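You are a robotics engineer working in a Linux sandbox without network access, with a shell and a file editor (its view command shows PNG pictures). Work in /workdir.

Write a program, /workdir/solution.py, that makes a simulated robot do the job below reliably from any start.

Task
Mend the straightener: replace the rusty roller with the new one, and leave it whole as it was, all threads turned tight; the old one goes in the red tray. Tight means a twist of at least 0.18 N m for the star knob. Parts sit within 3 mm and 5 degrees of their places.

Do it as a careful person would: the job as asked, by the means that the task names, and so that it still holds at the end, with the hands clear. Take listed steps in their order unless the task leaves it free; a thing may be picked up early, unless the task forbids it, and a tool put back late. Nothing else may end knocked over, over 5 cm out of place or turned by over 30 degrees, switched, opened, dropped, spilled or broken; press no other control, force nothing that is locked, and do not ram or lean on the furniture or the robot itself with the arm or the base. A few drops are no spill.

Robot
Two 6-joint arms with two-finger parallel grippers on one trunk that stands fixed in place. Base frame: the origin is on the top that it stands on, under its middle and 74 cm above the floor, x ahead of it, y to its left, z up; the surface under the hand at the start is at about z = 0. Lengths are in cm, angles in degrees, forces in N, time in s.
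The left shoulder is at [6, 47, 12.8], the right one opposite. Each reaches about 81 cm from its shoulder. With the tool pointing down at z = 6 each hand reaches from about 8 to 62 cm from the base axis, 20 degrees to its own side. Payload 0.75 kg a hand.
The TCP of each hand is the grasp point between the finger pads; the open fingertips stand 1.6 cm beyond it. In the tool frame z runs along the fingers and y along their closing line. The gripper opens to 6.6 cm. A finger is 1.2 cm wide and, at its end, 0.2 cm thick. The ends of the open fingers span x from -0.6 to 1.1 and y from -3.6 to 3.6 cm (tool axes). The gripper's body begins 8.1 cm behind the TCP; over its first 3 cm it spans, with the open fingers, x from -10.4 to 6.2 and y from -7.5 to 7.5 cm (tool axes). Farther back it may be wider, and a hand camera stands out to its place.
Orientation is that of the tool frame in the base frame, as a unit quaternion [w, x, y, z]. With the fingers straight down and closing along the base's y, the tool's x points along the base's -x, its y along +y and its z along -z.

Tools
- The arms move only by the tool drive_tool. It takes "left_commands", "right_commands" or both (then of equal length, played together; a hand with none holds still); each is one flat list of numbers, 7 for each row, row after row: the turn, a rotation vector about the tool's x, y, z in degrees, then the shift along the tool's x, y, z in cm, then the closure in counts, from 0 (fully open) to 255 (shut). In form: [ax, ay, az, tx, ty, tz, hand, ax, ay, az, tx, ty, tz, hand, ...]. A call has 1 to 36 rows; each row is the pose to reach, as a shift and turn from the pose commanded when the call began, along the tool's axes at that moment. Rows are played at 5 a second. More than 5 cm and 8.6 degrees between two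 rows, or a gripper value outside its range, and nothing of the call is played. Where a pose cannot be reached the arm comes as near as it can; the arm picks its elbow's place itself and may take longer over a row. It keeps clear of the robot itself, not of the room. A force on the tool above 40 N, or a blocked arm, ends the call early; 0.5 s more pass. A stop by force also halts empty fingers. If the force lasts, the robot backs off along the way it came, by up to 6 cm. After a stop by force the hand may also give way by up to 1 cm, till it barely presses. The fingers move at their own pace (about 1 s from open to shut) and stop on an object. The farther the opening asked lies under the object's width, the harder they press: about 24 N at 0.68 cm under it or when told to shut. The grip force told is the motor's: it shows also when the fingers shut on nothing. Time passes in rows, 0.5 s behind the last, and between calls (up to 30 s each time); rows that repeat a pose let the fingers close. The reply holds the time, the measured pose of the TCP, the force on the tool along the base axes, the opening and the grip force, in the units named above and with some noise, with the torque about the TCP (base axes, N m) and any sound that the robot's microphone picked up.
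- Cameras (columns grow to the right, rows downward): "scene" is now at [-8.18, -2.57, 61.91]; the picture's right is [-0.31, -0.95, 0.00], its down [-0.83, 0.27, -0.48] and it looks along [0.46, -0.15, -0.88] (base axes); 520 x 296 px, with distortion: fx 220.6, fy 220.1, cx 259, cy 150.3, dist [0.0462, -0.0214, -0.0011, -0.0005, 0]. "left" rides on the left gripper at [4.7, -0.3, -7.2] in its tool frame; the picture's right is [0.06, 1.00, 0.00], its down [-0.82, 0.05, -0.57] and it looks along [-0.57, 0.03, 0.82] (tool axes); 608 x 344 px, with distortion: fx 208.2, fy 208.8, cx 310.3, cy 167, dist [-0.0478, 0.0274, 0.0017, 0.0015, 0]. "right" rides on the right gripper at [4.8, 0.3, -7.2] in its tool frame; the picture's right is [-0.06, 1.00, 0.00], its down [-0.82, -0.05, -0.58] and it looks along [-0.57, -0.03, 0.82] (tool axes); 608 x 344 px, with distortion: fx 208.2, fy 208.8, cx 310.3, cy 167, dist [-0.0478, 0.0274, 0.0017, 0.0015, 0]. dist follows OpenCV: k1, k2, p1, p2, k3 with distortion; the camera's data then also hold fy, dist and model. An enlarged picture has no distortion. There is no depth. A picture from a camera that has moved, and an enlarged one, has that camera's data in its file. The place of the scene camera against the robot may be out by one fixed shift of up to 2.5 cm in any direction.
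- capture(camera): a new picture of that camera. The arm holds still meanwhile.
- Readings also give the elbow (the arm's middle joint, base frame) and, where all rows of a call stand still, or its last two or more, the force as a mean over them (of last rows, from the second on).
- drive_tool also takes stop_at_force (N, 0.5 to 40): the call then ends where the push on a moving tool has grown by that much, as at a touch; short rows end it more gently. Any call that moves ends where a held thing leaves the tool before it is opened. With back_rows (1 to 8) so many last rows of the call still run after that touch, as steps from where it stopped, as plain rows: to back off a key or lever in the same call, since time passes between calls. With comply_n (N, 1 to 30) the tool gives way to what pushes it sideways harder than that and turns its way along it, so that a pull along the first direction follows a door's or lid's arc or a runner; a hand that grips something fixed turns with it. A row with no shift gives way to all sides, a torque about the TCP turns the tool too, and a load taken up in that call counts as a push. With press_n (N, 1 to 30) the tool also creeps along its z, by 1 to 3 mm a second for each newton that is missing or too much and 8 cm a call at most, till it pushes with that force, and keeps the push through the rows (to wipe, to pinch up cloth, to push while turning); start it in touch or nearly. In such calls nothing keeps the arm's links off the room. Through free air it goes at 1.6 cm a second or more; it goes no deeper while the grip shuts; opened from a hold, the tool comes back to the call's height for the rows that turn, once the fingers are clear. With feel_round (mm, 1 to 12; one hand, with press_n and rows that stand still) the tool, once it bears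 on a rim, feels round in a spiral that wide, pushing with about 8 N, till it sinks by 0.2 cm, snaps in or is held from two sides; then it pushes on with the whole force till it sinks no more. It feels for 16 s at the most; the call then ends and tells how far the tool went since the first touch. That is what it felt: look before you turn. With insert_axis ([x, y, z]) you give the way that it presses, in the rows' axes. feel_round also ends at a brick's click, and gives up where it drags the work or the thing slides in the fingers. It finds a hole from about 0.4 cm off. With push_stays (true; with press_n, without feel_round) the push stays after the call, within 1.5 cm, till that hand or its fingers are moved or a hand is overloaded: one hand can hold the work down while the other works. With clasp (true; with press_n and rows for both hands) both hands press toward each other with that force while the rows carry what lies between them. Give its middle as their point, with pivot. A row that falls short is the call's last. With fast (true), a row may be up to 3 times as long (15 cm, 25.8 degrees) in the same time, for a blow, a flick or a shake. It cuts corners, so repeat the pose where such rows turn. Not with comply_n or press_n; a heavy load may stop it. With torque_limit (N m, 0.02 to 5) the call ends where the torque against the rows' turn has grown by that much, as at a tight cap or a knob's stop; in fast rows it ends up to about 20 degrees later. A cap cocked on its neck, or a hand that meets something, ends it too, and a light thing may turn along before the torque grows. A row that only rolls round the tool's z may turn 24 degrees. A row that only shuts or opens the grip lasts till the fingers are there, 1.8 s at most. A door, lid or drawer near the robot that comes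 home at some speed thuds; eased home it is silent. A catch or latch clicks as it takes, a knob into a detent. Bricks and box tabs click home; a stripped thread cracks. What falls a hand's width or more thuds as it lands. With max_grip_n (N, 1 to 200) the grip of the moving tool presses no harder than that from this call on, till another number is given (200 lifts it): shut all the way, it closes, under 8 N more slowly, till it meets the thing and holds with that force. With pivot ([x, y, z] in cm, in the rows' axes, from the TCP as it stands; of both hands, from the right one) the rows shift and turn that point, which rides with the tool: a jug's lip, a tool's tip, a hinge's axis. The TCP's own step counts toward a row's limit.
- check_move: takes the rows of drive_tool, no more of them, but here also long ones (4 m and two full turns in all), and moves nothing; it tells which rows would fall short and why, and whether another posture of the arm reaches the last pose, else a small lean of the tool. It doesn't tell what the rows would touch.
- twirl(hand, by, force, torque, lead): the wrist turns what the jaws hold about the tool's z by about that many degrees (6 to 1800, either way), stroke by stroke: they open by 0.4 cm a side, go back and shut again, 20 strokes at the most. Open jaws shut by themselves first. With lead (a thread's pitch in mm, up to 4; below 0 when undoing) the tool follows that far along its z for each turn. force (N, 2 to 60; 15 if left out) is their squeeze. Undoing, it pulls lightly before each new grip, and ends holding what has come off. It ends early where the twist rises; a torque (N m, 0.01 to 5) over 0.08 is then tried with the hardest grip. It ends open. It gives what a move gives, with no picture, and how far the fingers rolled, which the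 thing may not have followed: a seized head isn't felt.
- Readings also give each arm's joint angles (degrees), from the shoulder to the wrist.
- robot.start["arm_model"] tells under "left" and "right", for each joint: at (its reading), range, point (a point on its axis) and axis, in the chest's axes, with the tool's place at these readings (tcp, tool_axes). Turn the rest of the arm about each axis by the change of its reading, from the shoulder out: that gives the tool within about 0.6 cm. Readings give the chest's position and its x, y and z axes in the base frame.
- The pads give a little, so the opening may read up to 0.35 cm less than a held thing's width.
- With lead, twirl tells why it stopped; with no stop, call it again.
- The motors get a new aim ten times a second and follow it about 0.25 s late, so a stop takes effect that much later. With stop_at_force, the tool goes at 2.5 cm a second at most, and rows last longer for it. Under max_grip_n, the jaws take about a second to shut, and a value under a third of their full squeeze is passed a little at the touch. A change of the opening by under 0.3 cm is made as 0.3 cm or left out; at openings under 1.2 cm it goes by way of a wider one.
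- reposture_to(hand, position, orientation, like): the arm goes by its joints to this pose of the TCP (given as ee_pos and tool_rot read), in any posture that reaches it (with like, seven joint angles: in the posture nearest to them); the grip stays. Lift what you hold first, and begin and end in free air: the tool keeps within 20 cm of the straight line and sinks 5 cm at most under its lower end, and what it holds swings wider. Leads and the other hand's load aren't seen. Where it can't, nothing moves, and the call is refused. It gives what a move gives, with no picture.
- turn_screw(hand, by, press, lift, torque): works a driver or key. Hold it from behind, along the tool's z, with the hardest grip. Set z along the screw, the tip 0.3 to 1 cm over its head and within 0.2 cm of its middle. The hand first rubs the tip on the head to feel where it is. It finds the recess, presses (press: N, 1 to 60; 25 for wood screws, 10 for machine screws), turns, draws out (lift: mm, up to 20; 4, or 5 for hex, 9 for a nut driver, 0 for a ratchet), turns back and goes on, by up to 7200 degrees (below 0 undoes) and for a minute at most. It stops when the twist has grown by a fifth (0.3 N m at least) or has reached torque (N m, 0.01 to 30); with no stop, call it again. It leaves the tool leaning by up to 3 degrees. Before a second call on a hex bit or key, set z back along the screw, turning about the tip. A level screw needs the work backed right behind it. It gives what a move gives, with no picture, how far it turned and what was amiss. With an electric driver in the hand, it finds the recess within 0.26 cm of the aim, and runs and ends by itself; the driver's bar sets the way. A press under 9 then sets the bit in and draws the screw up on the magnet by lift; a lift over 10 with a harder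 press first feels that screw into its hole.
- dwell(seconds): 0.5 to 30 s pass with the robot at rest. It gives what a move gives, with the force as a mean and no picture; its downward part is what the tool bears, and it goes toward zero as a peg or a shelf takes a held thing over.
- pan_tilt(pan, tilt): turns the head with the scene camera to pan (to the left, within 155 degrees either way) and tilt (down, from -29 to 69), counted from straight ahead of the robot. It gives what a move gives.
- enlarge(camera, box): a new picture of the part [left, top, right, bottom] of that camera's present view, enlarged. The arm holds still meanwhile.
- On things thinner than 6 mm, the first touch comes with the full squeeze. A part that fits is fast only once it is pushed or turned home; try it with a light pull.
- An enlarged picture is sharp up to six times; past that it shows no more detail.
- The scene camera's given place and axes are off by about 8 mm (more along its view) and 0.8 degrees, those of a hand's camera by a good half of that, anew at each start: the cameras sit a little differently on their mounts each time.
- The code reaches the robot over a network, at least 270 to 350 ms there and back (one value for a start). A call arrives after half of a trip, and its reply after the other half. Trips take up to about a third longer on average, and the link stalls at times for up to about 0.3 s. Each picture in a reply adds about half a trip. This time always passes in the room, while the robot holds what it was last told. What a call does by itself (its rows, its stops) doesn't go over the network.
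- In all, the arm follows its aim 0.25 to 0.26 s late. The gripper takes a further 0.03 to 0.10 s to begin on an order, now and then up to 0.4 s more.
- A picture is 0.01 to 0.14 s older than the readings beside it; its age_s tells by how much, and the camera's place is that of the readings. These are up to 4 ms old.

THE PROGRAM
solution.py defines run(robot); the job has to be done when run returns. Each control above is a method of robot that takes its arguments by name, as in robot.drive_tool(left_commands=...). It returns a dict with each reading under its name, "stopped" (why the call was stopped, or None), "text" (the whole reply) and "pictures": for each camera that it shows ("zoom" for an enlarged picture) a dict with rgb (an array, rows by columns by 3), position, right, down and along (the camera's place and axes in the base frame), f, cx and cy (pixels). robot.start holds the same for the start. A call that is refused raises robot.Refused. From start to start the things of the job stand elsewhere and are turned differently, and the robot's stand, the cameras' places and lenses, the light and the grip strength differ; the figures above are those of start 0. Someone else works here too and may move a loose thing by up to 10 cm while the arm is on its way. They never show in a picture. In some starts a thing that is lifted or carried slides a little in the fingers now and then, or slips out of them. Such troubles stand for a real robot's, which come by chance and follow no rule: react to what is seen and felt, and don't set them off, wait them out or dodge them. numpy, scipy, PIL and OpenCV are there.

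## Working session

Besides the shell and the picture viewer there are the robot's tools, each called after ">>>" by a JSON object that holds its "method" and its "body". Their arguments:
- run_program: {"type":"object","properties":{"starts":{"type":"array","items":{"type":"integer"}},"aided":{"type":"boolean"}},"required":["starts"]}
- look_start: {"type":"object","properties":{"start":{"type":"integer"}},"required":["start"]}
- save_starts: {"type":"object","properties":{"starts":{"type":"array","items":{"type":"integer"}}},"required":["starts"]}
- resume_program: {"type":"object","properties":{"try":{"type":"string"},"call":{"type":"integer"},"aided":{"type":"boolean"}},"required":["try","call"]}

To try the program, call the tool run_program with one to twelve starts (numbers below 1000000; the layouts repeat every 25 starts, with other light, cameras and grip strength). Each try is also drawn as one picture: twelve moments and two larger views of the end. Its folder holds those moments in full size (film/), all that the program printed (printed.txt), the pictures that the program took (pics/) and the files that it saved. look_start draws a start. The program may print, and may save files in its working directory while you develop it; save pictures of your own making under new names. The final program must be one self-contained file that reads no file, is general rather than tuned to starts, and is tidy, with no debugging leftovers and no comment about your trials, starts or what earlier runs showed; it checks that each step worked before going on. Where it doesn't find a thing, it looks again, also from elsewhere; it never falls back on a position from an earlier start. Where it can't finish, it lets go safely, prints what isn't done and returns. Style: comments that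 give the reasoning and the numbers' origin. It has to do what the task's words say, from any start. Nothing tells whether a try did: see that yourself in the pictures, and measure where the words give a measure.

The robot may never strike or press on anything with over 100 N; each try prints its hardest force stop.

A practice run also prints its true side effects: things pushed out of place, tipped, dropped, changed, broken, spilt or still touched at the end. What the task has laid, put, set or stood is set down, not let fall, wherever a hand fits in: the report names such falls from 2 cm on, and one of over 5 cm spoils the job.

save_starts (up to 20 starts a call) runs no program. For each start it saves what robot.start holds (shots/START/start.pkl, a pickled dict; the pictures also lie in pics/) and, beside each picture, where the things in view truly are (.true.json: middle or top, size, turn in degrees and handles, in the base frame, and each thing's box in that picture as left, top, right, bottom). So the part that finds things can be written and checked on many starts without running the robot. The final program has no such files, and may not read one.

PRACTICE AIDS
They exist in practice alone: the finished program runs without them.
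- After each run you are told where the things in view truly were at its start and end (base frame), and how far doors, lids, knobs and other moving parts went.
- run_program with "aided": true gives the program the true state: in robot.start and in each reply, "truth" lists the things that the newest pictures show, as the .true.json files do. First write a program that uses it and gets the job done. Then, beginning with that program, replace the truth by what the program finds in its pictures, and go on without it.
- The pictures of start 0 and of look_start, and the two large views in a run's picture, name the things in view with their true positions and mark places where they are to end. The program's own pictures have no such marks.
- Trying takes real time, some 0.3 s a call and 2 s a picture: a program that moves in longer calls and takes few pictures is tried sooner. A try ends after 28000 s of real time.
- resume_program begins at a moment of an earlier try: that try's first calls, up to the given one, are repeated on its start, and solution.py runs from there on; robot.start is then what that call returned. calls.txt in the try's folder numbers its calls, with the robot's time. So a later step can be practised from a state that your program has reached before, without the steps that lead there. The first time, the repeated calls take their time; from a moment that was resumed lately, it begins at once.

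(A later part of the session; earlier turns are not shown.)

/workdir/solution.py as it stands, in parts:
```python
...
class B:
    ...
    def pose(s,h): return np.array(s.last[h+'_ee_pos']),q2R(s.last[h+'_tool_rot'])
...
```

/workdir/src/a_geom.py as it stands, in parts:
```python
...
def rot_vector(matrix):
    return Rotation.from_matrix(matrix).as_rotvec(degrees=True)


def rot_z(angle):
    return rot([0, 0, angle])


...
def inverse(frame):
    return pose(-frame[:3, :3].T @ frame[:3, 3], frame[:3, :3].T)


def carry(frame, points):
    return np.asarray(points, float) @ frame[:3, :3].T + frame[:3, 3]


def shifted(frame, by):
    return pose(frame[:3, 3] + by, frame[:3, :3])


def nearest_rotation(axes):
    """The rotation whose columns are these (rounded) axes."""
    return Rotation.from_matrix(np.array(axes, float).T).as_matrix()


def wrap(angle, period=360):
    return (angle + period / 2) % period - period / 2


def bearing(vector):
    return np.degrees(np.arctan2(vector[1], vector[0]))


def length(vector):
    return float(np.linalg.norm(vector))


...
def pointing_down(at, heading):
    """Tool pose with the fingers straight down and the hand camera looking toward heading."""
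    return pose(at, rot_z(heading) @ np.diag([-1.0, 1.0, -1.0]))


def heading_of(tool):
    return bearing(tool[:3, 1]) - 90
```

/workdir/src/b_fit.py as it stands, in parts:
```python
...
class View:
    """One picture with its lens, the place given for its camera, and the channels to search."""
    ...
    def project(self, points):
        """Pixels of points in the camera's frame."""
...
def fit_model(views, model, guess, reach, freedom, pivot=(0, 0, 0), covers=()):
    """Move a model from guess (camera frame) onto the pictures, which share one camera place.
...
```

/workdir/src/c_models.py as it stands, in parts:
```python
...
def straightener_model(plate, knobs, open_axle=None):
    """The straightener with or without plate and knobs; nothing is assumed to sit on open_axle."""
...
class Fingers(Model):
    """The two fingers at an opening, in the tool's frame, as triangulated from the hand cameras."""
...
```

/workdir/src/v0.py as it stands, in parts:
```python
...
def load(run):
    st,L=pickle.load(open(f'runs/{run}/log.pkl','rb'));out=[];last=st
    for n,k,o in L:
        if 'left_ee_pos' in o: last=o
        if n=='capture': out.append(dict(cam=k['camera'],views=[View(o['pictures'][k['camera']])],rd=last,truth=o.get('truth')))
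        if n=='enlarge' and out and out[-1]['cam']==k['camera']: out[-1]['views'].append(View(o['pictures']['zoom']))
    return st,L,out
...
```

View /workdir/tmp/a.png

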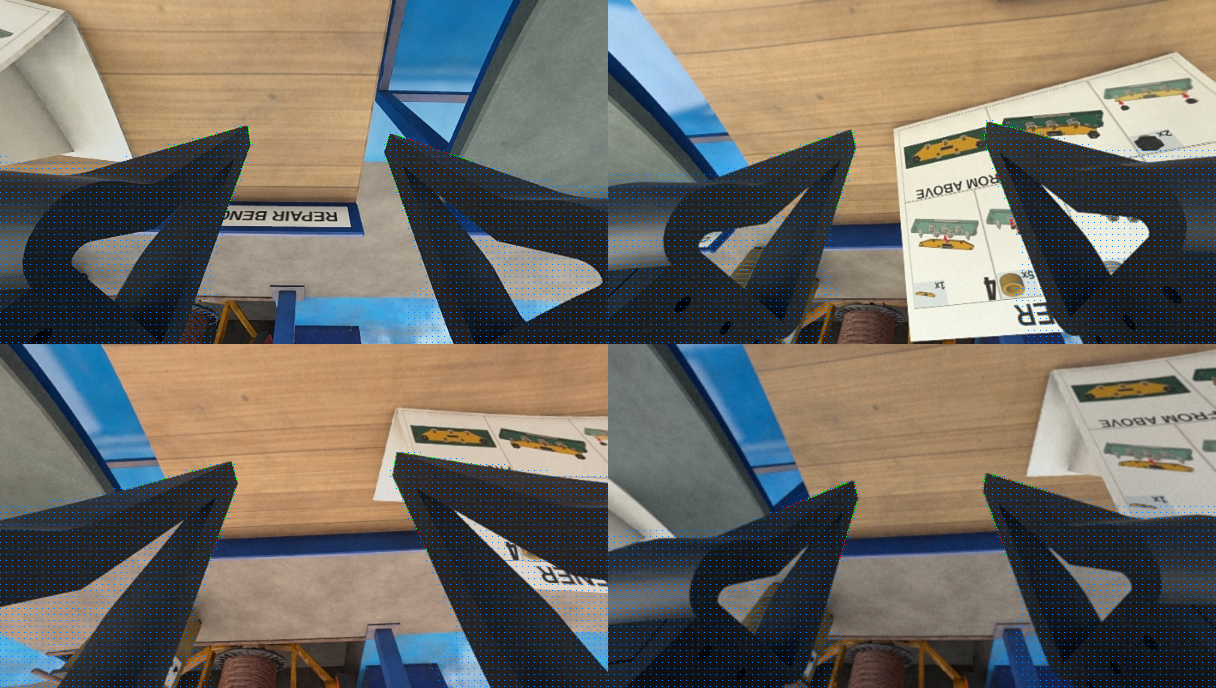

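```bash
cd /workdir; cat > src/d_arm.py <<'E'
# ---------------------------------------------------------------- the arms

class Link:
    """Passes calls to the robot and keeps the newest readings."""

    def __init__(self, robot):
        self.robot, self.readings = robot, robot.start

    def call(self, name, **arguments):
        reply = getattr(self.robot, name)(**arguments)
        if "left_ee_pos" in reply:
            self.readings = reply
        return reply


class Chain:
    """The kinematics of one arm."""

    JOINTS = [0, 1, 3, 4, 5, 6]  # the third of the seven joints that are read does not move

    def __init__(self, start, side):
        model = start["arm_model"][side]
        chest = pose(start["chest position"], nearest_rotation(start["chest axes"]))
        self.home, self.limits, points, axes = (np.array(model[key], float)[self.JOINTS]
                                                for key in ("at", "range", "point", "axis"))
        self.points = carry(chest, points)
        self.axes = axes @ chest[:3, :3].T / np.linalg.norm(axes, axis=1)[:, None]
        self.tool = chest @ pose(model["tcp"], nearest_rotation(model["tool_axes"]))
        self.shoulder = self.points[1]

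    def forward(self, angles):
        """The tool's pose, and its turn and shift for a degree of each joint."""
        frame, axes, points = np.eye(4), [], []
        for point, axis, turn in zip(self.points, self.axes, rot(self.axes * (angles - self.home)[:, None])):
            axes.append(frame[:3, :3] @ axis)
            points.append(carry(frame, point))
            frame = frame @ pose(point - turn @ point, turn)
        frame = frame @ self.tool
        return frame, np.c_[axes, np.radians(np.cross(axes, frame[:3, 3] - np.array(points)))].T

    def solve(self, goal, angles):
        """The joint angles near the given ones that put the tool at goal, or nearest to it."""
        for _ in range(25):
            frame, slopes = self.forward(angles)
            miss = np.r_[rot_vector(goal[:3, :3] @ frame[:3, :3].T), goal[:3, 3] - frame[:3, 3]]
            step = np.linalg.solve(slopes.T @ slopes + 1e-4 * np.eye(6), slopes.T @ miss)
            angles = angles + step * min(1, 15 / max(np.abs(step).max(), 1e-9))
            if np.abs(step).max() < 0.002:
                break
        return angles


class Arm:
    """One arm with its camera. Poses are true ones: the readings, corrected by what the camera saw."""

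    # Friction lets a joint's command wander this far either way before the joint follows
    # (degrees, from slow sweeps to and fro; taken a little short so that no step overshoots).
    PLAY = np.array([0.22, 0.5, 0.55, 0.08, 0.22, 0.3])
    FULL_OPENING = 6.6

    def __init__(self, link, side):
        self.link, self.side = link, side
        self.chain = Chain(link.readings, side)
        self.closure = 0
        self.wound = np.zeros(6)  # where each joint's command stands within its play
        self.error_turn, self.error_shift = np.zeros(3), np.zeros(3)
        view = View(link.readings["pictures"][side])
        self.given_mount = inverse(self.read_tool()) @ view.given
        self.mount = self.given_mount  # the camera in the tool's frame
        self.first_view = view

    # ---- where it is

    def reading(self, name):
        return self.link.readings[f"{self.side}_{name}"]

    def read_tool(self):
        w, x, y, z = self.reading("tool_rot")
        return pose(self.reading("ee_pos"), Rotation.from_quat([x, y, z, w]).as_matrix())

    def angles(self):
        return self.chain.solve(self.read_tool(), np.array(self.reading("joint angles"))[Chain.JOINTS])

    def outward(self, at):
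        """The bearing of a place from this arm's shoulder."""
        return bearing(at[:2] - self.chain.shoulder[:2])

    def corrected(self, tool, way=1):
        """A read pose made true, or with way -1 the reverse. The error stems from the joints,
        so it is kept in axes that swing round with the arm."""
        swing = rot_z(self.outward(tool[:3, 3]))
        return pose(tool[:3, 3] + way * swing @ self.error_shift,
                    rot(way * swing @ self.error_turn) @ tool[:3, :3])

    def tool(self):
        return self.corrected(self.read_tool())

    def camera(self):
        return self.tool() @ self.mount

    def learn(self, camera):
        """Take in the true place of the camera, just measured."""
        true, read = camera @ inverse(self.mount), self.read_tool()
        swing = rot_z(self.outward(read[:3, 3]))
        self.error_turn = swing.T @ rot_vector(true[:3, :3] @ read[:3, :3].T)
        self.error_shift = swing.T @ (true[:3, 3] - read[:3, 3])

    # ---- seeing

    def look(self, box=None):
        if box is None:
            return View(self.link.call("capture", camera=self.side)["pictures"][self.side])
        return View(self.link.call("enlarge", camera=self.side, box=box)["pictures"]["zoom"])

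    def look_at(self, point, radius):
        """An enlarged picture that takes in a ball around a point of the camera's frame."""
        wide = self.first_view
        half = wide.size * np.clip(radius / length(point) * wide.focal[1] / wide.size[1], 1 / 12, 0.45)
        middle = np.clip(wide.project(point), half, wide.size - half)
        return self.look([int(v) for v in (*(middle - half), *(middle + half))])

    def fingers(self):
        """The fingers as a cover for fit_model."""
        return Fingers(self.reading("grip_width")), inverse(self.mount)

    def calibrate(self):
        """Find how the camera sits on the hand from the open fingers; it is up to 1 cm off as given."""
        model, frame = self.fingers()
        freedom = [0.5] * 6
        rough = fit_model([self.first_view], model, frame, 9, freedom)
        views = [self.look(), self.look_at(carry(rough.frame, (0, 0, 0.5)), 2.6)]
        fine = fit_model(views, model, rough.frame, 1.5, freedom)
        if fine.share > 0.6:
            self.mount = inverse(fine.frame)
        return fine.share > 0.6

    # ---- moving

    def play(self, path, **options):
        """Drive through a list of joint angles. Each command leads its joint by the joint's play,
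        the way that it is going, so that the hand keeps to the path."""
        while path:
            part, path = path[:36], path[36:]
            start = before = self.angles()
            origin = inverse(self.chain.forward(start + self.wound)[0])
            wound, rows = self.wound, []
            for angles in part:
                wound = np.clip(wound + np.clip(8 * (angles - before), -1, 1) * self.PLAY * 2,
                                -self.PLAY, self.PLAY)
                row = origin @ self.chain.forward(angles + wound)[0]
                rows += [*rot_vector(row[:3, :3]), *row[:3, 3], self.closure]
                before = angles
            reply = self.link.call("drive_tool", **{f"{self.side}_commands": [float(v) for v in rows]}, **options)
            if reply["stopped"]:
                self.wound = np.zeros(6)
                return reply["stopped"]
            self.wound = np.clip(before + wound - self.angles(), -self.PLAY, self.PLAY)
        return None

    def path_to(self, goal, start, angles, stride):
        """Joint angles along the straight line between two read poses, slowing at the end."""
        # The wrist cannot roll past its limits, so the turn about the vertical goes the way
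        # that keeps the hand's heading within half a turn of the arm's.
        ahead = self.outward(start[:3, 3])
        swing = wrap(self.outward(goal[:3, 3]) - ahead)
        yaw = swing + wrap(heading_of(goal) - ahead - swing) - wrap(heading_of(start) - ahead)
        tilt = rot_vector(rot_z(-yaw) @ goal[:3, :3] @ start[:3, :3].T)
        way = goal[:3, 3] - start[:3, 3]
        count = int(np.ceil(max(length(way) / stride, (abs(yaw) + length(tilt)) / 6, 0.01)))
        path = []
        for share in [*np.arange(1, count) / count, 1 - 0.3 / count, 1]:
            angles = self.chain.solve(pose(start[:3, 3] + share * way,
                                           rot_z(share * yaw) @ rot(share * tilt) @ start[:3, :3]), angles)
            path.append(angles)
        return path

    def move(self, *goals, stride=3.0, **options):
        """Go along straight lines through true poses; tells why it was stopped, or None."""
        start, path = self.read_tool(), [self.angles()]
        for goal in goals:
            goal = self.corrected(goal, -1)
            path += self.path_to(goal, start, path[-1], stride)
            start = goal
        return self.play(path[1:], **options)

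    def miss(self, goal, point):
        """The turn to goal, and the shift that takes a point of the tool's frame there."""
        tool = self.tool()
        return np.r_[rot_vector(goal[:3, :3] @ tool[:3, :3].T), carry(goal, point) - carry(tool, point)]

    def settle(self, goal, point=(0, 0, 0), across=0.05, height=0.15, tilt=0.6, yaw=1.0, tries=10):
        """Bring a point of the tool to its place in small steps, within the given tolerances.

        Shoulder and elbow stick most, so what can be done by the other joints is left to them.
        """
        allowed = np.array([tilt, tilt, yaw, across, across, height])
        reluctance = np.array([0.1, 1.0, 1.0, 0.1, 0.1, 0.1])
        for _ in range(tries):
            miss = self.miss(goal, point)
            if (np.abs(miss) < allowed).all():
                return True
            angles = self.angles()
            frame, slopes = self.chain.forward(angles)
            slopes[3:] += np.radians(np.cross(slopes[:3].T, frame[:3, :3] @ point)).T
            slopes /= allowed[:, None]
            step = np.linalg.solve(slopes.T @ slopes + np.diag(reluctance), slopes.T @ (miss / allowed))
            count = int(np.abs(step).max() / 1.5) + 1
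            self.play([angles + step * (k + 1) / count for k in range(count)])
        return bool((np.abs(self.miss(goal, point)) < allowed).all())

    def grip(self, opening, **options):
        """Open to a width, or with 0 shut on whatever is between the fingers."""
        self.closure = round(255 * (1 - opening / self.FULL_OPENING))
        self.link.call("drive_tool", **{f"{self.side}_commands": [0, 0, 0, 0, 0, 0, self.closure]}, **options)
        return self.reading("grip_width")


E
cat > devhead.py <<'E'
import pickle as _pk
np.set_printoptions(precision=2,suppress=True,linewidth=170)
_LOG=[]
_call=Link.call
def _logged(self,name,**k):
    o=_call(self,name,**k);_LOG.append((name,k,o));return o
Link.call=_logged
def _dump(robot): _pk.dump((robot.start,_LOG),open('log.pkl','wb'))
def extra(o): return [l for l in o['text'].split('\n') if not l.startswith(('left','right','chest','head','time'))]
def tru(o,name): return [(t.get('centre'),t['yaw'],t.get('tilt')) for t in o.get('truth',[]) if t['name']==name]
E
cat > build.sh <<'E'
#!/bin/bash
# build.sh [experiment file]
cd /workdir
if [ -n "$1" ]; then cat src/[a-j]_*.py devhead.py $1 > solution.py; else cat src/[a-z]_*.py > solution.py; fi
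python3 -m py_compile solution.py
E
chmod +x build.sh
cat > e.py <<'E'
def run(robot):
    try: main(robot)
    finally: _dump(robot)
def main(robot):
    link=Link(robot);arms={h:Arm(link,h) for h in('right','left')}
    t=[x for x in robot.start['truth'] if x['name']=='bridge plate'][0]['centre'];M=pose((14,t[1],0))
    def fix(a,model,reach=6):
        v=a.look();f=fit_model([v],model,inverse(a.camera())@M,reach,[3,3,3,1,1,1],carry(inverse(M),a.tool()[:3,3]),[a.fingers()])
        a.learn(M@inverse(f.frame));print('fix',a.side,f.count,round(f.share,2),a.error_turn,a.error_shift,f.doubt);return v
    for h,si,hd,park in(('right',0,90,(22,-36,0)),('left',1,-90,(4,16,0))):
        a=arms[h];print(h,a.calibrate(),(inverse(a.given_mount)@a.mount)[:3,3])
        model=straightener_model(True,(si==0,True))
        K=carry(M,(*STUDS[si],KNOB_SEAT));T=a.tool()
        a.move(pointing_down((18,T[1,3]*.8,max(T[2,3],24)),hd/2),pointing_down(K+(0,0,7),hd))
        fix(a,model,10);g=pointing_down(K+(0,0,6),hd);a.move(g);print('moved',a.miss(g,(0,0,0)));fix(a,model,3)
        g=pointing_down(K+(0,0,2.2),hd);a.grip(5);a.move(g,stride=1.5);print('moved',a.miss(g,(0,0,0)));n=len(_LOG);print(a.settle(g),len(_LOG)-n,a.miss(g,(0,0,0)));fix(a,model,2)
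        print('grip',a.grip(0),a.reading('gripper_force'),a.miss(g,(0,0,0)));fix(a,model,2)
        a.look_at(carry(inverse(a.mount),(0,0,0)),2.6)
        for k in range(4):
            o=link.call('twirl',hand=h,by=-720,lead=-1.0,force=20);print(o['time'],o['stopped'],extra(o),a.miss(g,(0,0,0)),a.reading('grip_width'),a.reading('gripper_force'),a.reading('joint angles'))
            o=link.call('capture',camera=h);print(tru(o,'star knob'))
            if a.reading('gripper_force')>5: break
        a.closure=255;a.wound*=0
        a.move(pointing_down(K+(0,0,7),hd),stride=1.5);print(a.reading('grip_width'))
        fix(a,model,3);a.look_at(carry(inverse(a.mount),(0,0,0)),2.6)
        o=link.call('capture',camera='scene');sv=View(o['pictures']['scene']);u=sv.project(carry(inverse(sv.given),K+(0,0,3)));print(tru(o,'star knob'))
        link.call('enlarge',camera='scene',box=[int(u[0]-44),int(u[1]-25),int(u[0]+44),int(u[1]+25)])
        P=np.array(park,float);a.move(pointing_down(P+(0,0,12),hd),pointing_down(P+(0,0,4),hd));g=pointing_down(P+(0,0,2.3),hd);a.settle(g,across=.2)
        a.move(shifted(g,(0,0,-.3)));print('down',a.miss(g,(0,0,0)));a.grip(5.5);a.move(shifted(g,(0,0,3)));a.look_at(carry(inverse(a.camera()),P+(0,0,1)),2.6);o=link.call('capture',camera=h);print(tru(o,'star knob'))
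        a.move(shifted(g,(0,0,15)))
E
./build.sh e.py
```

```text
(no output)
```

>>> {"method": "run_program", "body": {"starts": [1], "aided": true}}

```text
start 1: the program ran to its end; ended at 412 s after 67 calls; force stops 1, the hardest at 40 N; side effects: none; picture: runs/009_start1/film.png
truly, at the start (base frame, cm): roller middle [12.1, -2.8, 3.4], turned -90.0 degrees; roller middle [15.9, -6.4, 3.4], turned -90.0 degrees; new roller middle [3.6, -21.9, 1.0], turned -116.0 degrees; roller middle [15.9, -13.6, 3.4], turned -90.0 degrees; roller middle [12.1, -17.2, 3.4], turned -90.0 degrees; bridge plate middle [14.1, -10.0, 6.8], turned -90.0 degrees; star knob middle [15.9, 2.5, 7.1], turned -90.0 degrees; star knob middle [15.9, -22.5, 7.1], turned -90.0 degrees; rusty roller middle [12.1, -10.0, 3.4], turned -90.0 degrees; red tray top [15.0, 21.0, 0.4], turned -90.0 degrees; red tray middle [15.0, 21.0, 1.8], turned -90.0 degrees; leaflet middle [38.1, -4.4, 13.3], turned -101.0 degrees
truly, at the end (base frame, cm): roller middle [12.1, -2.8, 3.4], turned -90.0 degrees; brass collar middle [12.1, -2.8, 4.9], turned -90.0 degrees; roller middle [15.9, -6.4, 3.4], turned -90.0 degrees; new roller middle [3.6, -21.9, 1.0], turned -116.0 degrees; brass collar middle [12.1, -10.0, 4.9], turned -90.0 degrees; roller middle [15.9, -13.6, 3.4], turned -90.0 degrees; roller middle [12.1, -17.2, 3.4], turned -90.0 degrees; bridge plate middle [14.1, -10.0, 6.7], turned -90.0 degrees; star knob middle [15.9, 2.5, 7.2], turned 146.0 degrees; star knob middle [15.9, -22.5, 7.2], turned -115.0 degrees; rusty roller middle [12.1, -10.0, 3.4], turned -90.0 degrees; red tray top [15.0, 21.0, 0.4], turned -90.0 degrees; red tray middle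 [15.0, 21.0, 1.8], turned -90.0 degrees; leaflet middle [38.1, -4.4, 13.3], turned -101.0 degrees
0.12 -0.17  0.    0.02  0.01]
fix right 498 0.74 [-0.78  1.59  1.95] [-0.16 -0.53  0.07] [0.08 0.13 0.05 0.02 0.01 0.02]
grip 3.39 30.9 [ 0.39  0.08 -0.33  0.04  0.08  0.08]
fix right 389 0.75 [-0.69  1.37  1.93] [-0.11 -0.52  0.09] [0.09 0.14 0.05 0.02 0.02 0.02]
80.7 None ['fingers rolled: -208.0', 'strokes: 4'] [  0.49   0.15 -52.52   0.36  -0.36   0.35] 6.61 0.1 [69.9, -9.9, 0.0, 131.1, 0.3, 57.7, -70.8]
[([15.9, 2.5, 7.1], -90.0, 0), ([15.9, -22.5, 7.2], 116.0, 0)]
157.0 None ['fingers rolled: -226.0', 'strokes: 4'] [   0.67   -0.67 -155.69   -0.16   -0.3     0.58] 6.54 0.0 [68.9, -9.3, 0.0, 131.1, 0.2, 57.2, -175.0]
[([15.9, 2.5, 7.1], -90.0, 0), ([15.9, -22.5, 7.3], -21.0, 0)]
221.5 None ['fingers rolled: -1.0', 'strokes: 2'] [   3.41   -1.56 -159.49    0.17   -0.68    0.37] 6.58 0.1 [71.3, -9.0, 0.0, 130.2, -2.2, 58.1, -175.2]
[([15.9, 2.5, 7.1], -90.0, 0), ([15.9, -22.5, 7.3], -21.0, 0)]
290.0 None ['fingers rolled: -3.0', 'strokes: 3'] [   4.68   -2.59 -160.44   -0.14   -0.88    0.42] 6.54 0.0 [71.6, -7.9, 0.0, 129.3, -3.4, 58.7, -175.1]
[([15.9, 2.5, 7.1], -90.0, 0), ([15.9, -22.5, 7.3], -19.0, 0)]
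0.0
fix right 134 0.82 [-1.09  1.11  1.88] [-0.23 -0.53  0.14] [0.83 0.31 0.11 0.06 0.13 0.11]
[([15.9, 2.5, 7.1], -90.0, 0), ([15.9, -22.5, 7.2], -115.0, 0)]
down [ 0.16 -0.01  0.06  0.02  0.02  0.39]
[([15.9, 2.5, 7.1], -90.0, 0), ([15.9, -22.5, 7.2], -115.0, 0)]
left True [-0.59  0.04 -0.89]
fix left 589 0.76 [ 3.16 -0.56 -5.41] [ 0.76 -0.04 -0.03] [0.1  0.15 0.05 0.03 0.02 0.03]
moved [-1.2  -0.06  0.51  0.12  0.08  0.96]
fix left 587 0.76 [ 3.17 -0.68 -5.39] [ 0.59 -0.03 -0.15] [0.1  0.14 0.05 0.02 0.02 0.03]
moved [ 0.62  0.13  0.38  0.06  0.1  -0.39]
True 1 [ 0.13 -0.01  0.04  0.01  0.02  0.01]
fix left 501 0.75 [ 3.45 -0.68 -5.62] [ 0.55 -0.07 -0.17] [0.08 0.13 0.05 0.02 0.02 0.02]
grip 3.39 30.7 [ 0.08  0.26  0.11  0.   -0.03  0.09]
fix left 353 0.72 [ 3.39 -0.65 -5.61] [ 0.52 -0.07 -0.13] [0.1  0.17 0.06 0.02 0.02 0.03]
389.3 the grip shut on nothing ['fingers rolled: -161.0', 'strokes: 3', 'stopped: the grip shut on nothing'] [  2.13  -6.01 175.87   0.57  -0.45   0.74] 4.06 17.5 [76.0, 24.5, 0.0, 85.2, 4.5, 75.0, 174.2]
[([15.9, 2.5, 7.2], 81.0, 0), ([15.9, -22.5, 7.2], -115.0, 0)]
0.0
fix left 102 0.8 [ 3.5  -0.28 -5.58] [ 0.73  0.05 -0.24] [0.64 0.95 0.32 0.06 0.09 0.05]
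[([15.9, 2.5, 7.2], 62.0, 0), ([15.9, -22.5, 7.2], -115.0, 0)]
down [ 0.1  -0.18 -0.09 -0.03  0.01  0.29]
[([15.9, 2.5, 7.2], 146.0, 0), ([15.9, -22.5, 7.2], -115.0, 0)]
```

```bash
cd /workdir; d=runs/009_start1; head -12 $d/printed.txt; python3 - <<'E'
import pickle
st,L=pickle.load(open('runs/009_start1/log.pkl','rb'))
for i,(n,k,o) in enumerate(L):
    if n=='twirl' or o['stopped']: print(i,n,o['time'],o['stopped'],[l for l in o['text'].split('\n') if not l.startswith(('left_j','right_j','chest','head','time','left_e','right_e','left_t','right_t'))])
E
```

```text
right True [ 0.1   0.19 -0.25]
fix right 619 0.8 [-0.76  1.59  1.7 ] [-0.09 -0.62  0.08] [0.11 0.14 0.05 0.03 0.02 0.03]
moved [ 0.21  0.22 -0.08 -0.08  0.08  0.11]
fix right 607 0.79 [-0.66  1.37  1.79] [-0.14 -0.62  0.08] [0.1  0.13 0.05 0.02 0.02 0.02]
moved [ 0.05  0.12 -0.09 -0.06  0.07  0.18]
True 3 [-0.02 -0.12 -0.17  0.    0.02  0.01]
fix right 498 0.74 [-0.78  1.59  1.95] [-0.16 -0.53  0.07] [0.08 0.13 0.05 0.02 0.01 0.02]
grip 3.39 30.9 [ 0.39  0.08 -0.33  0.04  0.08  0.08]
fix right 389 0.75 [-0.69  1.37  1.93] [-0.11 -0.52  0.09] [0.09 0.14 0.05 0.02 0.02 0.02]
80.7 None ['fingers rolled: -208.0', 'strokes: 4'] [  0.49   0.15 -52.52   0.36  -0.36   0.35] 6.61 0.1 [69.9, -9.9, 0.0, 131.1, 0.3, 57.7, -70.8]
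[([15.9, 2.5, 7.1], -90.0, 0), ([15.9, -22.5, 7.2], 116.0, 0)]
157.0 None ['fingers rolled: -226.0', 'strokes: 4'] [   0.67   -0.67 -155.69   -0.16   -0.3     0.58] 6.54 0.0 [68.9, -9.3, 0.0, 131.1, 0.2, 57.2, -175.0]
15 twirl 80.7 None ['left_contact_force: [0.0, 0.2, 0.3]', 'left_mean force: [0.14, -0.06, 0.05]', 'left_wrist_torque: [-0.02, 0.04, 0.04]', 'left_grip_width: 6.61', 'left_gripper_force: 0.0', 'right_contact_force: [0.4, 2.1, -0.2]', 'right_mean force: [0.84, 1.66, 0.78]', 'right_wrist_torque: [-0.08, 0.05, -0.05]', 'right_grip_width: 6.61', 'right_gripper_force: 0.1', 'fingers rolled: -208.0', 'strokes: 4']
17 twirl 157.0 None ['left_contact_force: [0.2, 0.1, 0.0]', 'left_mean force: [0.2, -0.02, -0.03]', 'left_wrist_torque: [-0.02, 0.0, 0.01]', 'left_grip_width: 6.61', 'left_gripper_force: 0.0', 'right_contact_force: [0.8, 1.0, 0.1]', 'right_mean force: [1.02, 1.11, 0.8]', 'right_wrist_torque: [-0.09, 0.02, 0.02]', 'right_grip_width: 6.54', 'right_gripper_force: 0.0', 'fingers rolled: -226.0', 'strokes: 4']
19 twirl 221.5 None ['left_contact_force: [-0.9, 1.4, 0.1]', 'left_mean force: [0.04, -0.09, 0.13]', 'left_wrist_torque: [-0.01, 0.0, 0.0]', 'left_grip_width: 6.61', 'left_gripper_force: 0.1', 'right_contact_force: [-0.4, -0.5, 1.6]', 'right_mean force: [0.73, -0.12, 1.85]', 'right_wrist_torque: [0.06, -0.08, -0.04]', 'right_grip_width: 6.58', 'right_gripper_force: 0.1', 'fingers rolled: -1.0', 'strokes: 2']
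21 twirl 290.0 None ['left_contact_force: [0.1, 0.7, -0.2]', 'left_mean force: [0.1, 0.03, -0.06]', 'left_wrist_torque: [-0.04, -0.01, -0.01]', 'left_grip_width: 6.61', 'left_gripper_force: 0.0', 'right_contact_force: [2.7, 1.0, 5.6]', 'right_mean force: [2.16, -0.98, 4.67]', 'right_wrist_torque: [-0.02, 0.17, -0.08]', 'right_grip_width: 6.54', 'right_gripper_force: 0.0', 'fingers rolled: -3.0', 'strokes: 3']
23 drive_tool 295.3 stopped in row 19 (right hand): the held thing left the tool; the commanded pose is now the measured one ['left_contact_force: [1.3, 0.5, 0.4]', 'left_wrist_torque: [-0.01, -0.02, -0.02]', 'left_grip_width: 6.61', 'left_gripper_force: 0.0', 'right_contact_force: [0.3, 0.1, 0.1]', 'right_wrist_torque: [-0.09, 0.03, 0.01]', 'right_grip_width: 0.0', 'right_gripper_force: 16.1', "right joints allow a turn about the tool's z of: [250.0, -90.0]", 'stopped in row 19 (right hand): the held thing left the tool; the commanded pose is now the measured one']
50 twirl 389.3 the grip shut on nothing ['left_contact_force: [-2.0, 7.8, 0.3]', 'left_mean force: [-2.14, 7.61, -0.13]', 'left_wrist_torque: [-0.05, 0.1, -0.15]', 'left_grip_width: 4.06', 'left_gripper_force: 17.5', 'right_contact_force: [0.5, 1.0, -0.3]', 'right_mean force: [0.24, -0.32, -0.11]', 'right_wrist_torque: [0.01, 0.0, 0.03]', 'right_grip_width: 5.56', 'right_gripper_force: 0.0', 'fingers rolled: -161.0', 'strokes: 3', 'stopped: the grip shut on nothing']
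52 drive_tool 394.5 stopped in row 20 (left hand): the force on the tool passed its limit at 40 N (the readings are from after the stop); the commanded pose is now the measured one ['left_contact_force: [0.0, 5.2, 0.8]', 'left_wrist_torque: [0.05, 0.12, -0.07]', 'left_grip_width: 0.0', 'left_gripper_force: 21.5', 'right_contact_force: [-0.6, 0.1, -0.1]', 'right_wrist_torque: [0.06, 0.01, 0.01]', 'right_grip_width: 5.56', 'right_gripper_force: 0.1', "left joints allow a turn about the tool's z of: [250.0, -90.0]", 'stops so far: 1, the hardest at 40 N', 'stopped in row 20 (left hand): the force on the tool passed its limit at 40 N (the readings are from after the stop); the commanded pose is now the measured one']
```

View /workdir/runs/009_start1/film.png

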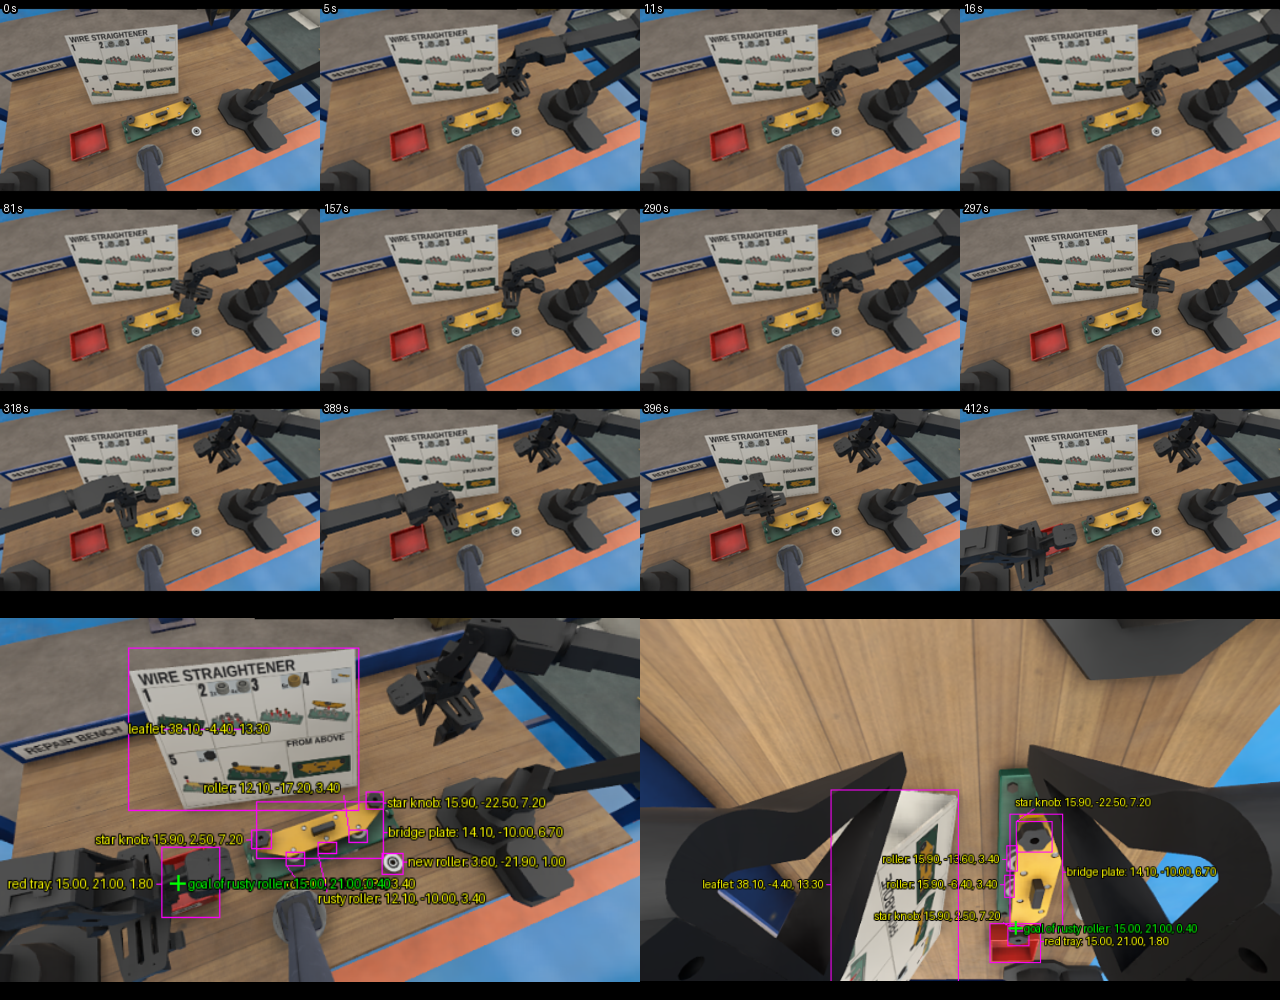

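```bash
cd /workdir; cat >> src/d_arm.py <<'E'
E
python3 - <<'E'
s=open('/workdir/src/d_arm.py').read()
s=s.rstrip()+'''

    def roll(self, angle, rise=0.0, pace=22, **options):
        """Turn the hand about its own axis, anticlockwise seen from above; pace is degrees a row."""
        count = int(np.ceil(abs(angle) / pace))
        rows = [value for k in range(1, count + 1)
                for value in (0, 0, -angle * k / count, 0, 0, -rise * k / count, self.closure)]
        reply = self.link.call("drive_tool", **{f"{self.side}_commands": [float(v) for v in rows]}, **options)
        self.wound[5] = 0
        return reply["stopped"]


'''
open('/workdir/src/d_arm.py','w').write(s)
E
cat > e.py <<'E'
def run(robot):
    try: main(robot)
    finally: _dump(robot)
def main(robot):
    link=Link(robot);arms={h:Arm(link,h) for h in('right','left')}
    t=[x for x in robot.start['truth'] if x['name']=='bridge plate'][0]['centre'];M=pose((14,t[1],0))
    def fix(a,model,reach=6,extra=()):
        v=a.look();f=fit_model([v],model,inverse(a.camera())@M,reach,[3,3,3,1,1,1] if reach>3 else [.5,.5,.5,.2,.2,.2],carry(inverse(M),a.tool()[:3,3]),[a.fingers(),*extra])
        a.learn(M@inverse(f.frame));print('fix',a.side,f.count,round(f.share,2),a.error_turn,a.error_shift,f.doubt);return v
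    def zoom(a,P,r): return a.look_at(carry(inverse(a.camera()),P),r)
    def state(a,g,tag): print(tag,link.readings['time'],a.miss(g,(0,0,0)),a.reading('grip_width'),a.reading('contact_force'),a.reading('wrist_torque'),link.readings['stopped'],extra(link.readings))
    def park(a,P,hd,h,name,op):
        P=np.array(P,float);a.move(pointing_down((*P[:2],a.tool()[2,3]),hd),pointing_down(P+(0,0,h+1),hd));g=pointing_down(P+(0,0,h),hd)
        a.move(shifted(g,(0,0,-.5)),stride=.7);state(a,g,'down');a.grip(op);a.move(shifted(g,(0,0,3)));zoom(a,P+(0,0,1),2.8);print(tru(_LOG[-1][2],name))
        a.move(shifted(g,(0,0,11)))
    for h,si,hd,P in(('right',0,90,(24,-37,0)),('left',1,-90,(3,16,0))):
        a=arms[h];print(h,a.calibrate(),(inverse(a.given_mount)@a.mount)[:3,3])
        model=straightener_model(True,(si==0,True))
        K=carry(M,(*STUDS[si],KNOB_SEAT));T=a.tool();out=a.outward(K)
        a.move(pointing_down((18,T[1,3]*.8,max(T[2,3],24)),hd/2),pointing_down(K+(0,0,7),hd))
        fix(a,model,10);a.grip(4.8)
        g=pointing_down(K+(0,0,2.2),hd);a.move(g,stride=1.5);fix(a,model,2);a.settle(g);a.roll(out-150-hd)
        for k in range(9):
            g=pointing_down(K+(0,0,2.2+.1*k),out-150);a.settle(g,yaw=5,across=.08)
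            a.grip(0);state(a,g,'grip');a.roll(300,.1);g=pointing_down(K+(0,0,2.3+.1*k),out+150);state(a,g,'rolled')
            T=a.tool();a.move(shifted(T,(0,0,.9)));state(a,g,'pull')
            if a.tool()[2,3]-T[2,3]>.5: break
            a.play([a.chain.solve(a.corrected(T,-1),a.angles())]) if 0 else link.call('drive_tool',**{h+'_commands':[0,0,0,0,0,1.3,255]});a.wound*=0;state(a,g,'back')
            a.grip(4.6);a.roll(-300)
        a.move(pointing_down(K+(0,0,6),out+150),pointing_down(K+(0,0,6),hd),stride=1.5);print(a.reading('grip_width'))
        a.look();a.look_at(carry(inverse(a.mount),(0,0,1.5)),3.5);print(tru(_LOG[-1][2],'star knob'))
        park(a,P,hd,2.2,'star knob',5)
        if h=='left': a.move(pointing_down((14,30,20),-60))
    a=arms['right'];model=straightener_model(True,(False,False));H=carry(M,(0,0,7.9))
    a.move(pointing_down((16,-22,13),90));fix(a,model);zoom(a,carry(M,(*STUDS[0],6.5)),2)
    a.grip(3.2);a.move(pointing_down(H+(0,0,4),90));fix(a,model);g=pointing_down(H,90);a.move(g,stride=1.5);a.settle(g,yaw=.4);a.grip(0);state(a,g,'plate');a.look()
    a.move(shifted(g,(0,0,3.5)),stride=.7);state(a,g,'lift');a.look();print(tru(_LOG[-1][2],'bridge plate'))
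    a.move(shifted(g,(0,0,5)));park(a,(-2,-25,0) if 0 else (23.2,t[1]-8,0),90,2.4,'bridge plate',3)
    model=straightener_model(False,(False,False),AXLES[0]);A=carry(M,(*AXLES[0],0))
    for hd in (180,135,90):
        a.move(pointing_down(A+(0,0,10),hd));fix(a,model);zoom(a,A+(0,0,4.5),3)
    g=pointing_down(A+(0,0,6.15),90);a.grip(3.2);a.move(g,stride=1.5);a.settle(g);a.grip(0);state(a,g,'collar');a.move(shifted(g,(0,0,3)),stride=.7);state(a,g,'lift');a.look();a.look_at(carry(inverse(a.mount),(0,0,1.5)),2)
    a.move(shifted(g,(0,0,5)));park(a,(2,-13,0),90,1.75,'brass collar',3.2)
    a.grip(5.4);a.move(pointing_down(A+(0,0,10),90));fix(a,model);zoom(a,A+(0,0,4.5),3)
    g=pointing_down(A+(0,0,4.25),90);a.move(g,stride=1.5);a.settle(g);a.grip(0);state(a,g,'roller');a.move(shifted(g,(0,0,4.7)),stride=.7);state(a,g,'lift');a.look();a.look_at(carry(inverse(a.mount),(0,0,1)),3)
    a.move(shifted(g,(0,0,7)));park(a,(8,-31,0),90,1.85,'rusty roller',5.4)
    a.move(pointing_down(A+(0,0,9),90));fix(a,model);zoom(a,A+(0,0,4.5),3)
    a.move(pointing_down((16,-20,9),135));fix(a,model);zoom(a,carry(M,(*STUDS[0],5.5)),3)
E
./build.sh e.py
```

```text
(no output)
```

>>> {"method": "run_program", "body": {"starts": [1,4], "aided": true}}

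```text
start 1: the program ran to its end; ended at 377 s after 242 calls; force stops 0; side effects: none; picture: runs/010_start1/film.png
truly, at the start (base frame, cm): roller middle [12.1, -2.8, 3.4], turned -90.0 degrees; roller middle [15.9, -6.4, 3.4], turned -90.0 degrees; new roller middle [3.6, -21.9, 1.0], turned -116.0 degrees; roller middle [15.9, -13.6, 3.4], turned -90.0 degrees; roller middle [12.1, -17.2, 3.4], turned -90.0 degrees; bridge plate middle [14.1, -10.0, 6.8], turned -90.0 degrees; star knob middle [15.9, 2.5, 7.1], turned -90.0 degrees; star knob middle [15.9, -22.5, 7.1], turned -90.0 degrees; rusty roller middle [12.1, -10.0, 3.4], turned -90.0 degrees; red tray top [15.0, 21.0, 0.4], turned -90.0 degrees; red tray middle [15.0, 21.0, 1.8], turned -90.0 degrees; leaflet middle [38.1, -4.4, 13.3], turned -101.0 degrees
truly, at the end (base frame, cm): roller middle [12.1, -2.8, 3.4], turned -90.0 degrees; brass collar middle [12.1, -2.8, 4.9], turned -90.0 degrees; roller middle [15.9, -6.4, 3.4], turned -90.0 degrees; brass collar middle [15.9, -6.4, 4.9], turned -90.0 degrees; new roller middle [3.6, -21.9, 1.0], turned -116.0 degrees; brass collar middle [2.0, -13.0, 0.5], turned -89.0 degrees; roller middle [15.9, -13.6, 3.4], turned -90.0 degrees; brass collar middle [15.9, -13.6, 4.9], turned -90.0 degrees; roller middle [12.1, -17.2, 3.4], turned -90.0 degrees; brass collar middle [12.1, -17.2, 4.9], turned -90.0 degrees; bridge plate middle [23.1, -17.7, 1.3], turned -91.0 degrees; star knob middle [3.2, 16.0, 1.1], turned 43.0 degrees; star knob middle [24.1, -36.8, 1.1], turned 75.0 degrees; rusty roller middle [8.0, -30.8, 1.0], turned -90.0 degrees; red tray top [15.0, 21.0, 0.4], turned -90.0 degrees; red tray middle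 [15.0, 21.0, 1.8], turned -90.0 degrees
0.8, -20.8] [-0.32, 0.01, -0.02] None []
back 244.2 [-0.17 -0.05 -0.23 -0.04 -0.09 -0.08] 3.33 [0.2, -0.9, 1.3] [0.25, 0.14, -0.05] None []
grip 251.7 [ 0.11 -0.18 -0.28  0.12 -0.02 -0.11] 3.33 [0.1, -1.1, 2.9] [0.01, 0.26, -0.02] None []
rolled 255.3 [-0.19 -0.05  0.82  0.01 -0.04 -0.1 ] 3.29 [2.0, -0.6, 1.2] [0.02, -0.07, -0.04] None []
pull 256.5 [-0.01 -0.08 -0.15  0.04 -0.07 -0.89] 3.29 [0.6, -0.2, -3.5] [-0.08, -0.04, -0.06] None []
3.29
[([15.7, 2.7, 11.2], 46.0, 0), ([24.1, -36.8, 1.1], 75.0, 0)]
down 270.0 [ 0.72  0.08  0.35 -0.1   0.24 -0.05] 3.29 [2.1, 2.6, 19.6] [0.29, -0.17, -0.04] None []
[([3.2, 16.0, 1.1], 43.0, 0), ([24.1, -36.8, 1.1], 75.0, 0)]
fix right 605 0.79 [-0.58  1.3   1.87] [-0.09 -0.61  0.11] [0.09 0.14 0.04 0.02 0.02 0.02]
fix right 378 0.82 [-0.36  1.4   1.76] [-0.14 -0.62  0.14] [0.14 0.13 0.06 0.02 0.02 0.02]
plate 292.1 [-0.67  0.07 -0.14  0.01 -0.13 -0.15] 1.36 [0.8, 4.4, -1.1] [-0.17, -0.01, -0.09] None []
lift 294.6 [ 1.2   0.02  0.03  0.12  0.28 -3.04] 1.36 [0.0, -0.5, -5.6] [0.12, -0.06, 0.1] None []
[([13.9, -10.5, 9.7], -90.0, 6)]
down 301.0 [-0.47  0.19  0.19 -0.   -0.17 -0.29] 1.36 [-2.7, -4.4, 21.6] [-0.33, 0.31, -0.22] None []
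[([23.1, -17.7, 1.3], -91.0, 0)]
fix right 269 0.82 [-0.71  1.16  1.89] [-0.31 -0.52  0.19] [0.06 0.16 0.05 0.02 0.01 0.01]
fix right 202 0.87 [-0.62  1.25  1.49] [-0.26 -0.49  0.21] [0.25 0.17 0.07 0.02 0.03 0.02]
fix right 185 0.81 [-0.43  1.3   1.99] [-0.21 -0.6   0.18] [0.15 0.2  0.08 0.03 0.02 0.03]
collar 330.6 [-0.11  0.07  0.27 -0.03 -0.03 -0.06] 1.99 [0.6, -3.6, 0.8] [0.0, -0.01, -0.03] None []
lift 332.6 [ 0.22 -0.09 -0.21  0.04  0.08 -2.95] 1.99 [-0.9, -1.1, -4.0] [0.07, 0.0, -0.13] None []
down 339.0 [-0.72  0.1  -0.06 -0.02 -0.21 -0.04] 1.99 [2.1, -1.4, 16.8] [-0.21, -0.05, -0.06] None []
[([12.1, -2.8, 4.9], -90.0, 0), ([2.0, -13.0, 0.5], -89.0, 0), ([15.9, -13.6, 4.9], -90.0, 0)]
fix right 245 0.81 [-0.53  1.12  1.82] [-0.23 -0.59  0.17] [0.15 0.18 0.08 0.02 0.02 0.03]
roller 353.3 [ 0.22 -0.13  0.13 -0.1   0.07  0.11] 3.95 [0.3, 3.1, 0.9] [-0.12, -0.01, -0.02] None []
lift 355.7 [ 0.38 -0.12  0.13  0.06  0.03 -4.4 ] 3.95 [0.4, 1.3, -6.4] [0.13, -0.01, 0.09] None []
down 362.9 [-0.78  0.25 -0.37 -0.02 -0.15  0.04] 3.95 [1.2, -3.6, 17.4] [-0.21, 0.02, -0.07] None []
[([8.0, -30.8, 1.0], -90.0, 0)]
fix right 241 0.81 [-0.38  1.18  1.88] [-0.17 -0.56  0.17] [0.13 0.17 0.07 0.02 0.01 0.02]
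fix right 185 0.77 [-0.84  1.45  1.99] [-0.2  -0.54  0.07] [0.16 0.23 0.1  0.03 0.03 0.02]

start 4: the program ran to its end; ended at 370 s after 235 calls; force stops 0; side effects: none; picture: runs/010_start4/film.png
truly, at the start (base frame, cm): roller middle [12.1, -2.8, 3.4], turned -90.0 degrees; new roller middle [2.5, -22.4, 1.0], turned 139.0 degrees; roller middle [12.1, -17.2, 3.4], turned -90.0 degrees; bridge plate middle [14.1, -10.0, 6.8], turned -90.0 degrees; star knob middle [15.9, 2.5, 7.1], turned -90.0 degrees; star knob middle [15.9, -22.5, 7.1], turned -90.0 degrees; rusty roller middle [12.1, -10.0, 3.4], turned -90.0 degrees; red tray top [15.0, 21.0, 0.4], turned -90.0 degrees; leaflet middle [43.1, -3.2, 13.3], turned -90.0 degrees; red tray middle [15.0, 21.0, 1.8], turned -90.0 degrees
truly, at the end (base frame, cm): roller middle [12.1, -2.8, 3.4], turned -90.0 degrees; brass collar middle [12.1, -2.8, 4.9], turned -90.0 degrees; roller middle [15.9, -6.4, 3.4], turned -90.0 degrees; brass collar middle [15.9, -6.4, 4.9], turned -90.0 degrees; new roller middle [2.5, -22.4, 1.0], turned 139.0 degrees; brass collar middle [1.8, -12.5, 0.5], turned -91.0 degrees; roller middle [15.9, -13.6, 3.4], turned -90.0 degrees; brass collar middle [15.9, -13.6, 4.9], turned -90.0 degrees; roller middle [12.1, -17.2, 3.4], turned -90.0 degrees; brass collar middle [12.1, -17.2, 4.9], turned -90.0 degrees; bridge plate middle [23.0, -17.9, 1.3], turned -89.0 degrees; star knob middle [3.2, 16.4, 1.1], turned 44.0 degrees; star knob middle [23.7, -37.6, 1.1], turned 75.0 degrees; rusty roller middle [8.3, -30.6, 1.0], turned -91.0 degrees; red tray top [15.0, 21.0, 0.4], turned -90.0 degrees; red tray middle [15.0, 21.0, 1.8], turned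 -90.0 degrees
 0.6, -19.0] [-0.3, -0.02, -0.05] None []
back 246.3 [-0.11 -0.14  0.5   0.01  0.04  0.04] 3.3 [-0.5, -3.0, 2.6] [0.31, 0.15, -0.13] None []
grip 253.7 [-0.02 -0.06  0.01  0.05 -0.01 -0.07] 3.3 [1.9, -6.8, -0.1] [0.05, 0.03, 0.1] None []
rolled 257.3 [ 0.16  0.06  0.92 -0.   -0.06 -0.07] 3.3 [0.8, -3.0, -0.5] [-0.13, -0.02, -0.03] None []
pull 258.6 [-0.09  0.02  0.51 -0.01  0.05 -0.88] 3.3 [-0.3, -0.5, -3.1] [-0.09, 0.01, -0.07] None []
3.3
[([15.9, 2.6, 11.1], 45.0, 0), ([23.7, -37.6, 1.1], 75.0, 0)]
down 272.1 [ 0.16  0.15  0.07 -0.14 -0.12 -0.06] 3.3 [0.7, 7.6, 20.4] [0.28, -0.08, -0.01] None []
[([3.2, 16.4, 1.1], 44.0, 0), ([23.7, -37.6, 1.1], 75.0, 0)]
fix right 553 0.73 [-2.65 -2.3   4.14] [0.88 0.34 0.1 ] [0.1  0.15 0.05 0.03 0.02 0.03]
fix right 375 0.79 [-2.18 -2.37  4.04] [1.05 0.51 0.1 ] [0.15 0.13 0.07 0.02 0.02 0.02]
plate 293.5 [ 0.13 -0.09  0.01 -0.04 -0.    0.09] 1.35 [0.1, 4.5, 0.9] [-0.05, 0.0, -0.08] None []
lift 296.2 [ 0.78 -0.23  0.1   0.05  0.2  -3.11] 1.35 [0.1, -0.4, -6.5] [0.01, -0.04, 0.0] None []
[([14.0, -10.2, 9.9], -90.0, 3)]
down 302.4 [-0.97  0.23 -0.1  -0.08 -0.29 -0.06] 1.35 [-2.7, -2.7, 11.5] [-0.06, -0.02, -0.01] None []
[([23.0, -17.9, 1.3], -89.0, 0)]
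fix right 301 0.79 [-2.62 -2.59  4.52] [0.99 0.6  0.16] [0.06 0.14 0.04 0.02 0.01 0.01]
fix right 229 0.83 [-2.44 -2.7   4.18] [0.98 0.58 0.13] [0.24 0.17 0.07 0.02 0.02 0.03]
fix right 166 0.73 [-1.88 -2.69  4.21] [1.04 0.48 0.1 ] [0.18 0.23 0.09 0.03 0.02 0.03]
collar 325.4 [ 0.34  0.64  0.1  -0.1   0.09  0.13] 1.98 [1.5, -0.4, 3.1] [-0.02, -0.02, 0.07] None []
lift 327.5 [ 0.02 -0.2   0.08  0.19 -0.04 -2.81] 1.98 [-0.3, 0.0, -3.6] [0.09, -0.12, -0.1] None []
down 334.1 [-0.36  0.21 -0.24 -0.07 -0.19  0.17] 1.98 [2.2, 0.7, 12.8] [-0.22, -0.12, -0.02] None []
[([12.1, -2.8, 4.9], -90.0, 0), ([1.8, -12.5, 0.5], -91.0, 0), ([15.9, -13.6, 4.9], -90.0, 0), ([12.1, -17.2, 4.9], -90.0, 0)]
fix right 226 0.75 [-2.06 -2.84  4.34] [1.05 0.53 0.1 ] [0.17 0.2  0.08 0.03 0.02 0.03]
roller 347.2 [ 0.74  0.05  0.38 -0.14  0.17  0.09] 3.94 [1.3, 4.3, 0.7] [-0.1, 0.05, 0.1] None []
lift 349.6 [ 0.58 -0.12 -0.03  0.03  0.11 -4.43] 3.94 [0.2, 0.2, -6.2] [0.13, 0.04, 0.08] None []
down 356.9 [-0.77  0.28  0.11 -0.18 -0.23  0.05] 3.94 [-0.1, -2.7, 15.7] [-0.12, -0.01, -0.07] None []
[([8.3, -30.6, 1.0], -91.0, 0)]
fix right 238 0.81 [-2.22 -2.73  4.32] [1.15 0.56 0.08] [0.14 0.19 0.08 0.02 0.02 0.02]
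fix right 190 0.81 [-2.46 -2.53  4.68] [0.8  0.46 0.06] [0.22 0.25 0.12 0.03 0.04 0.03]
```

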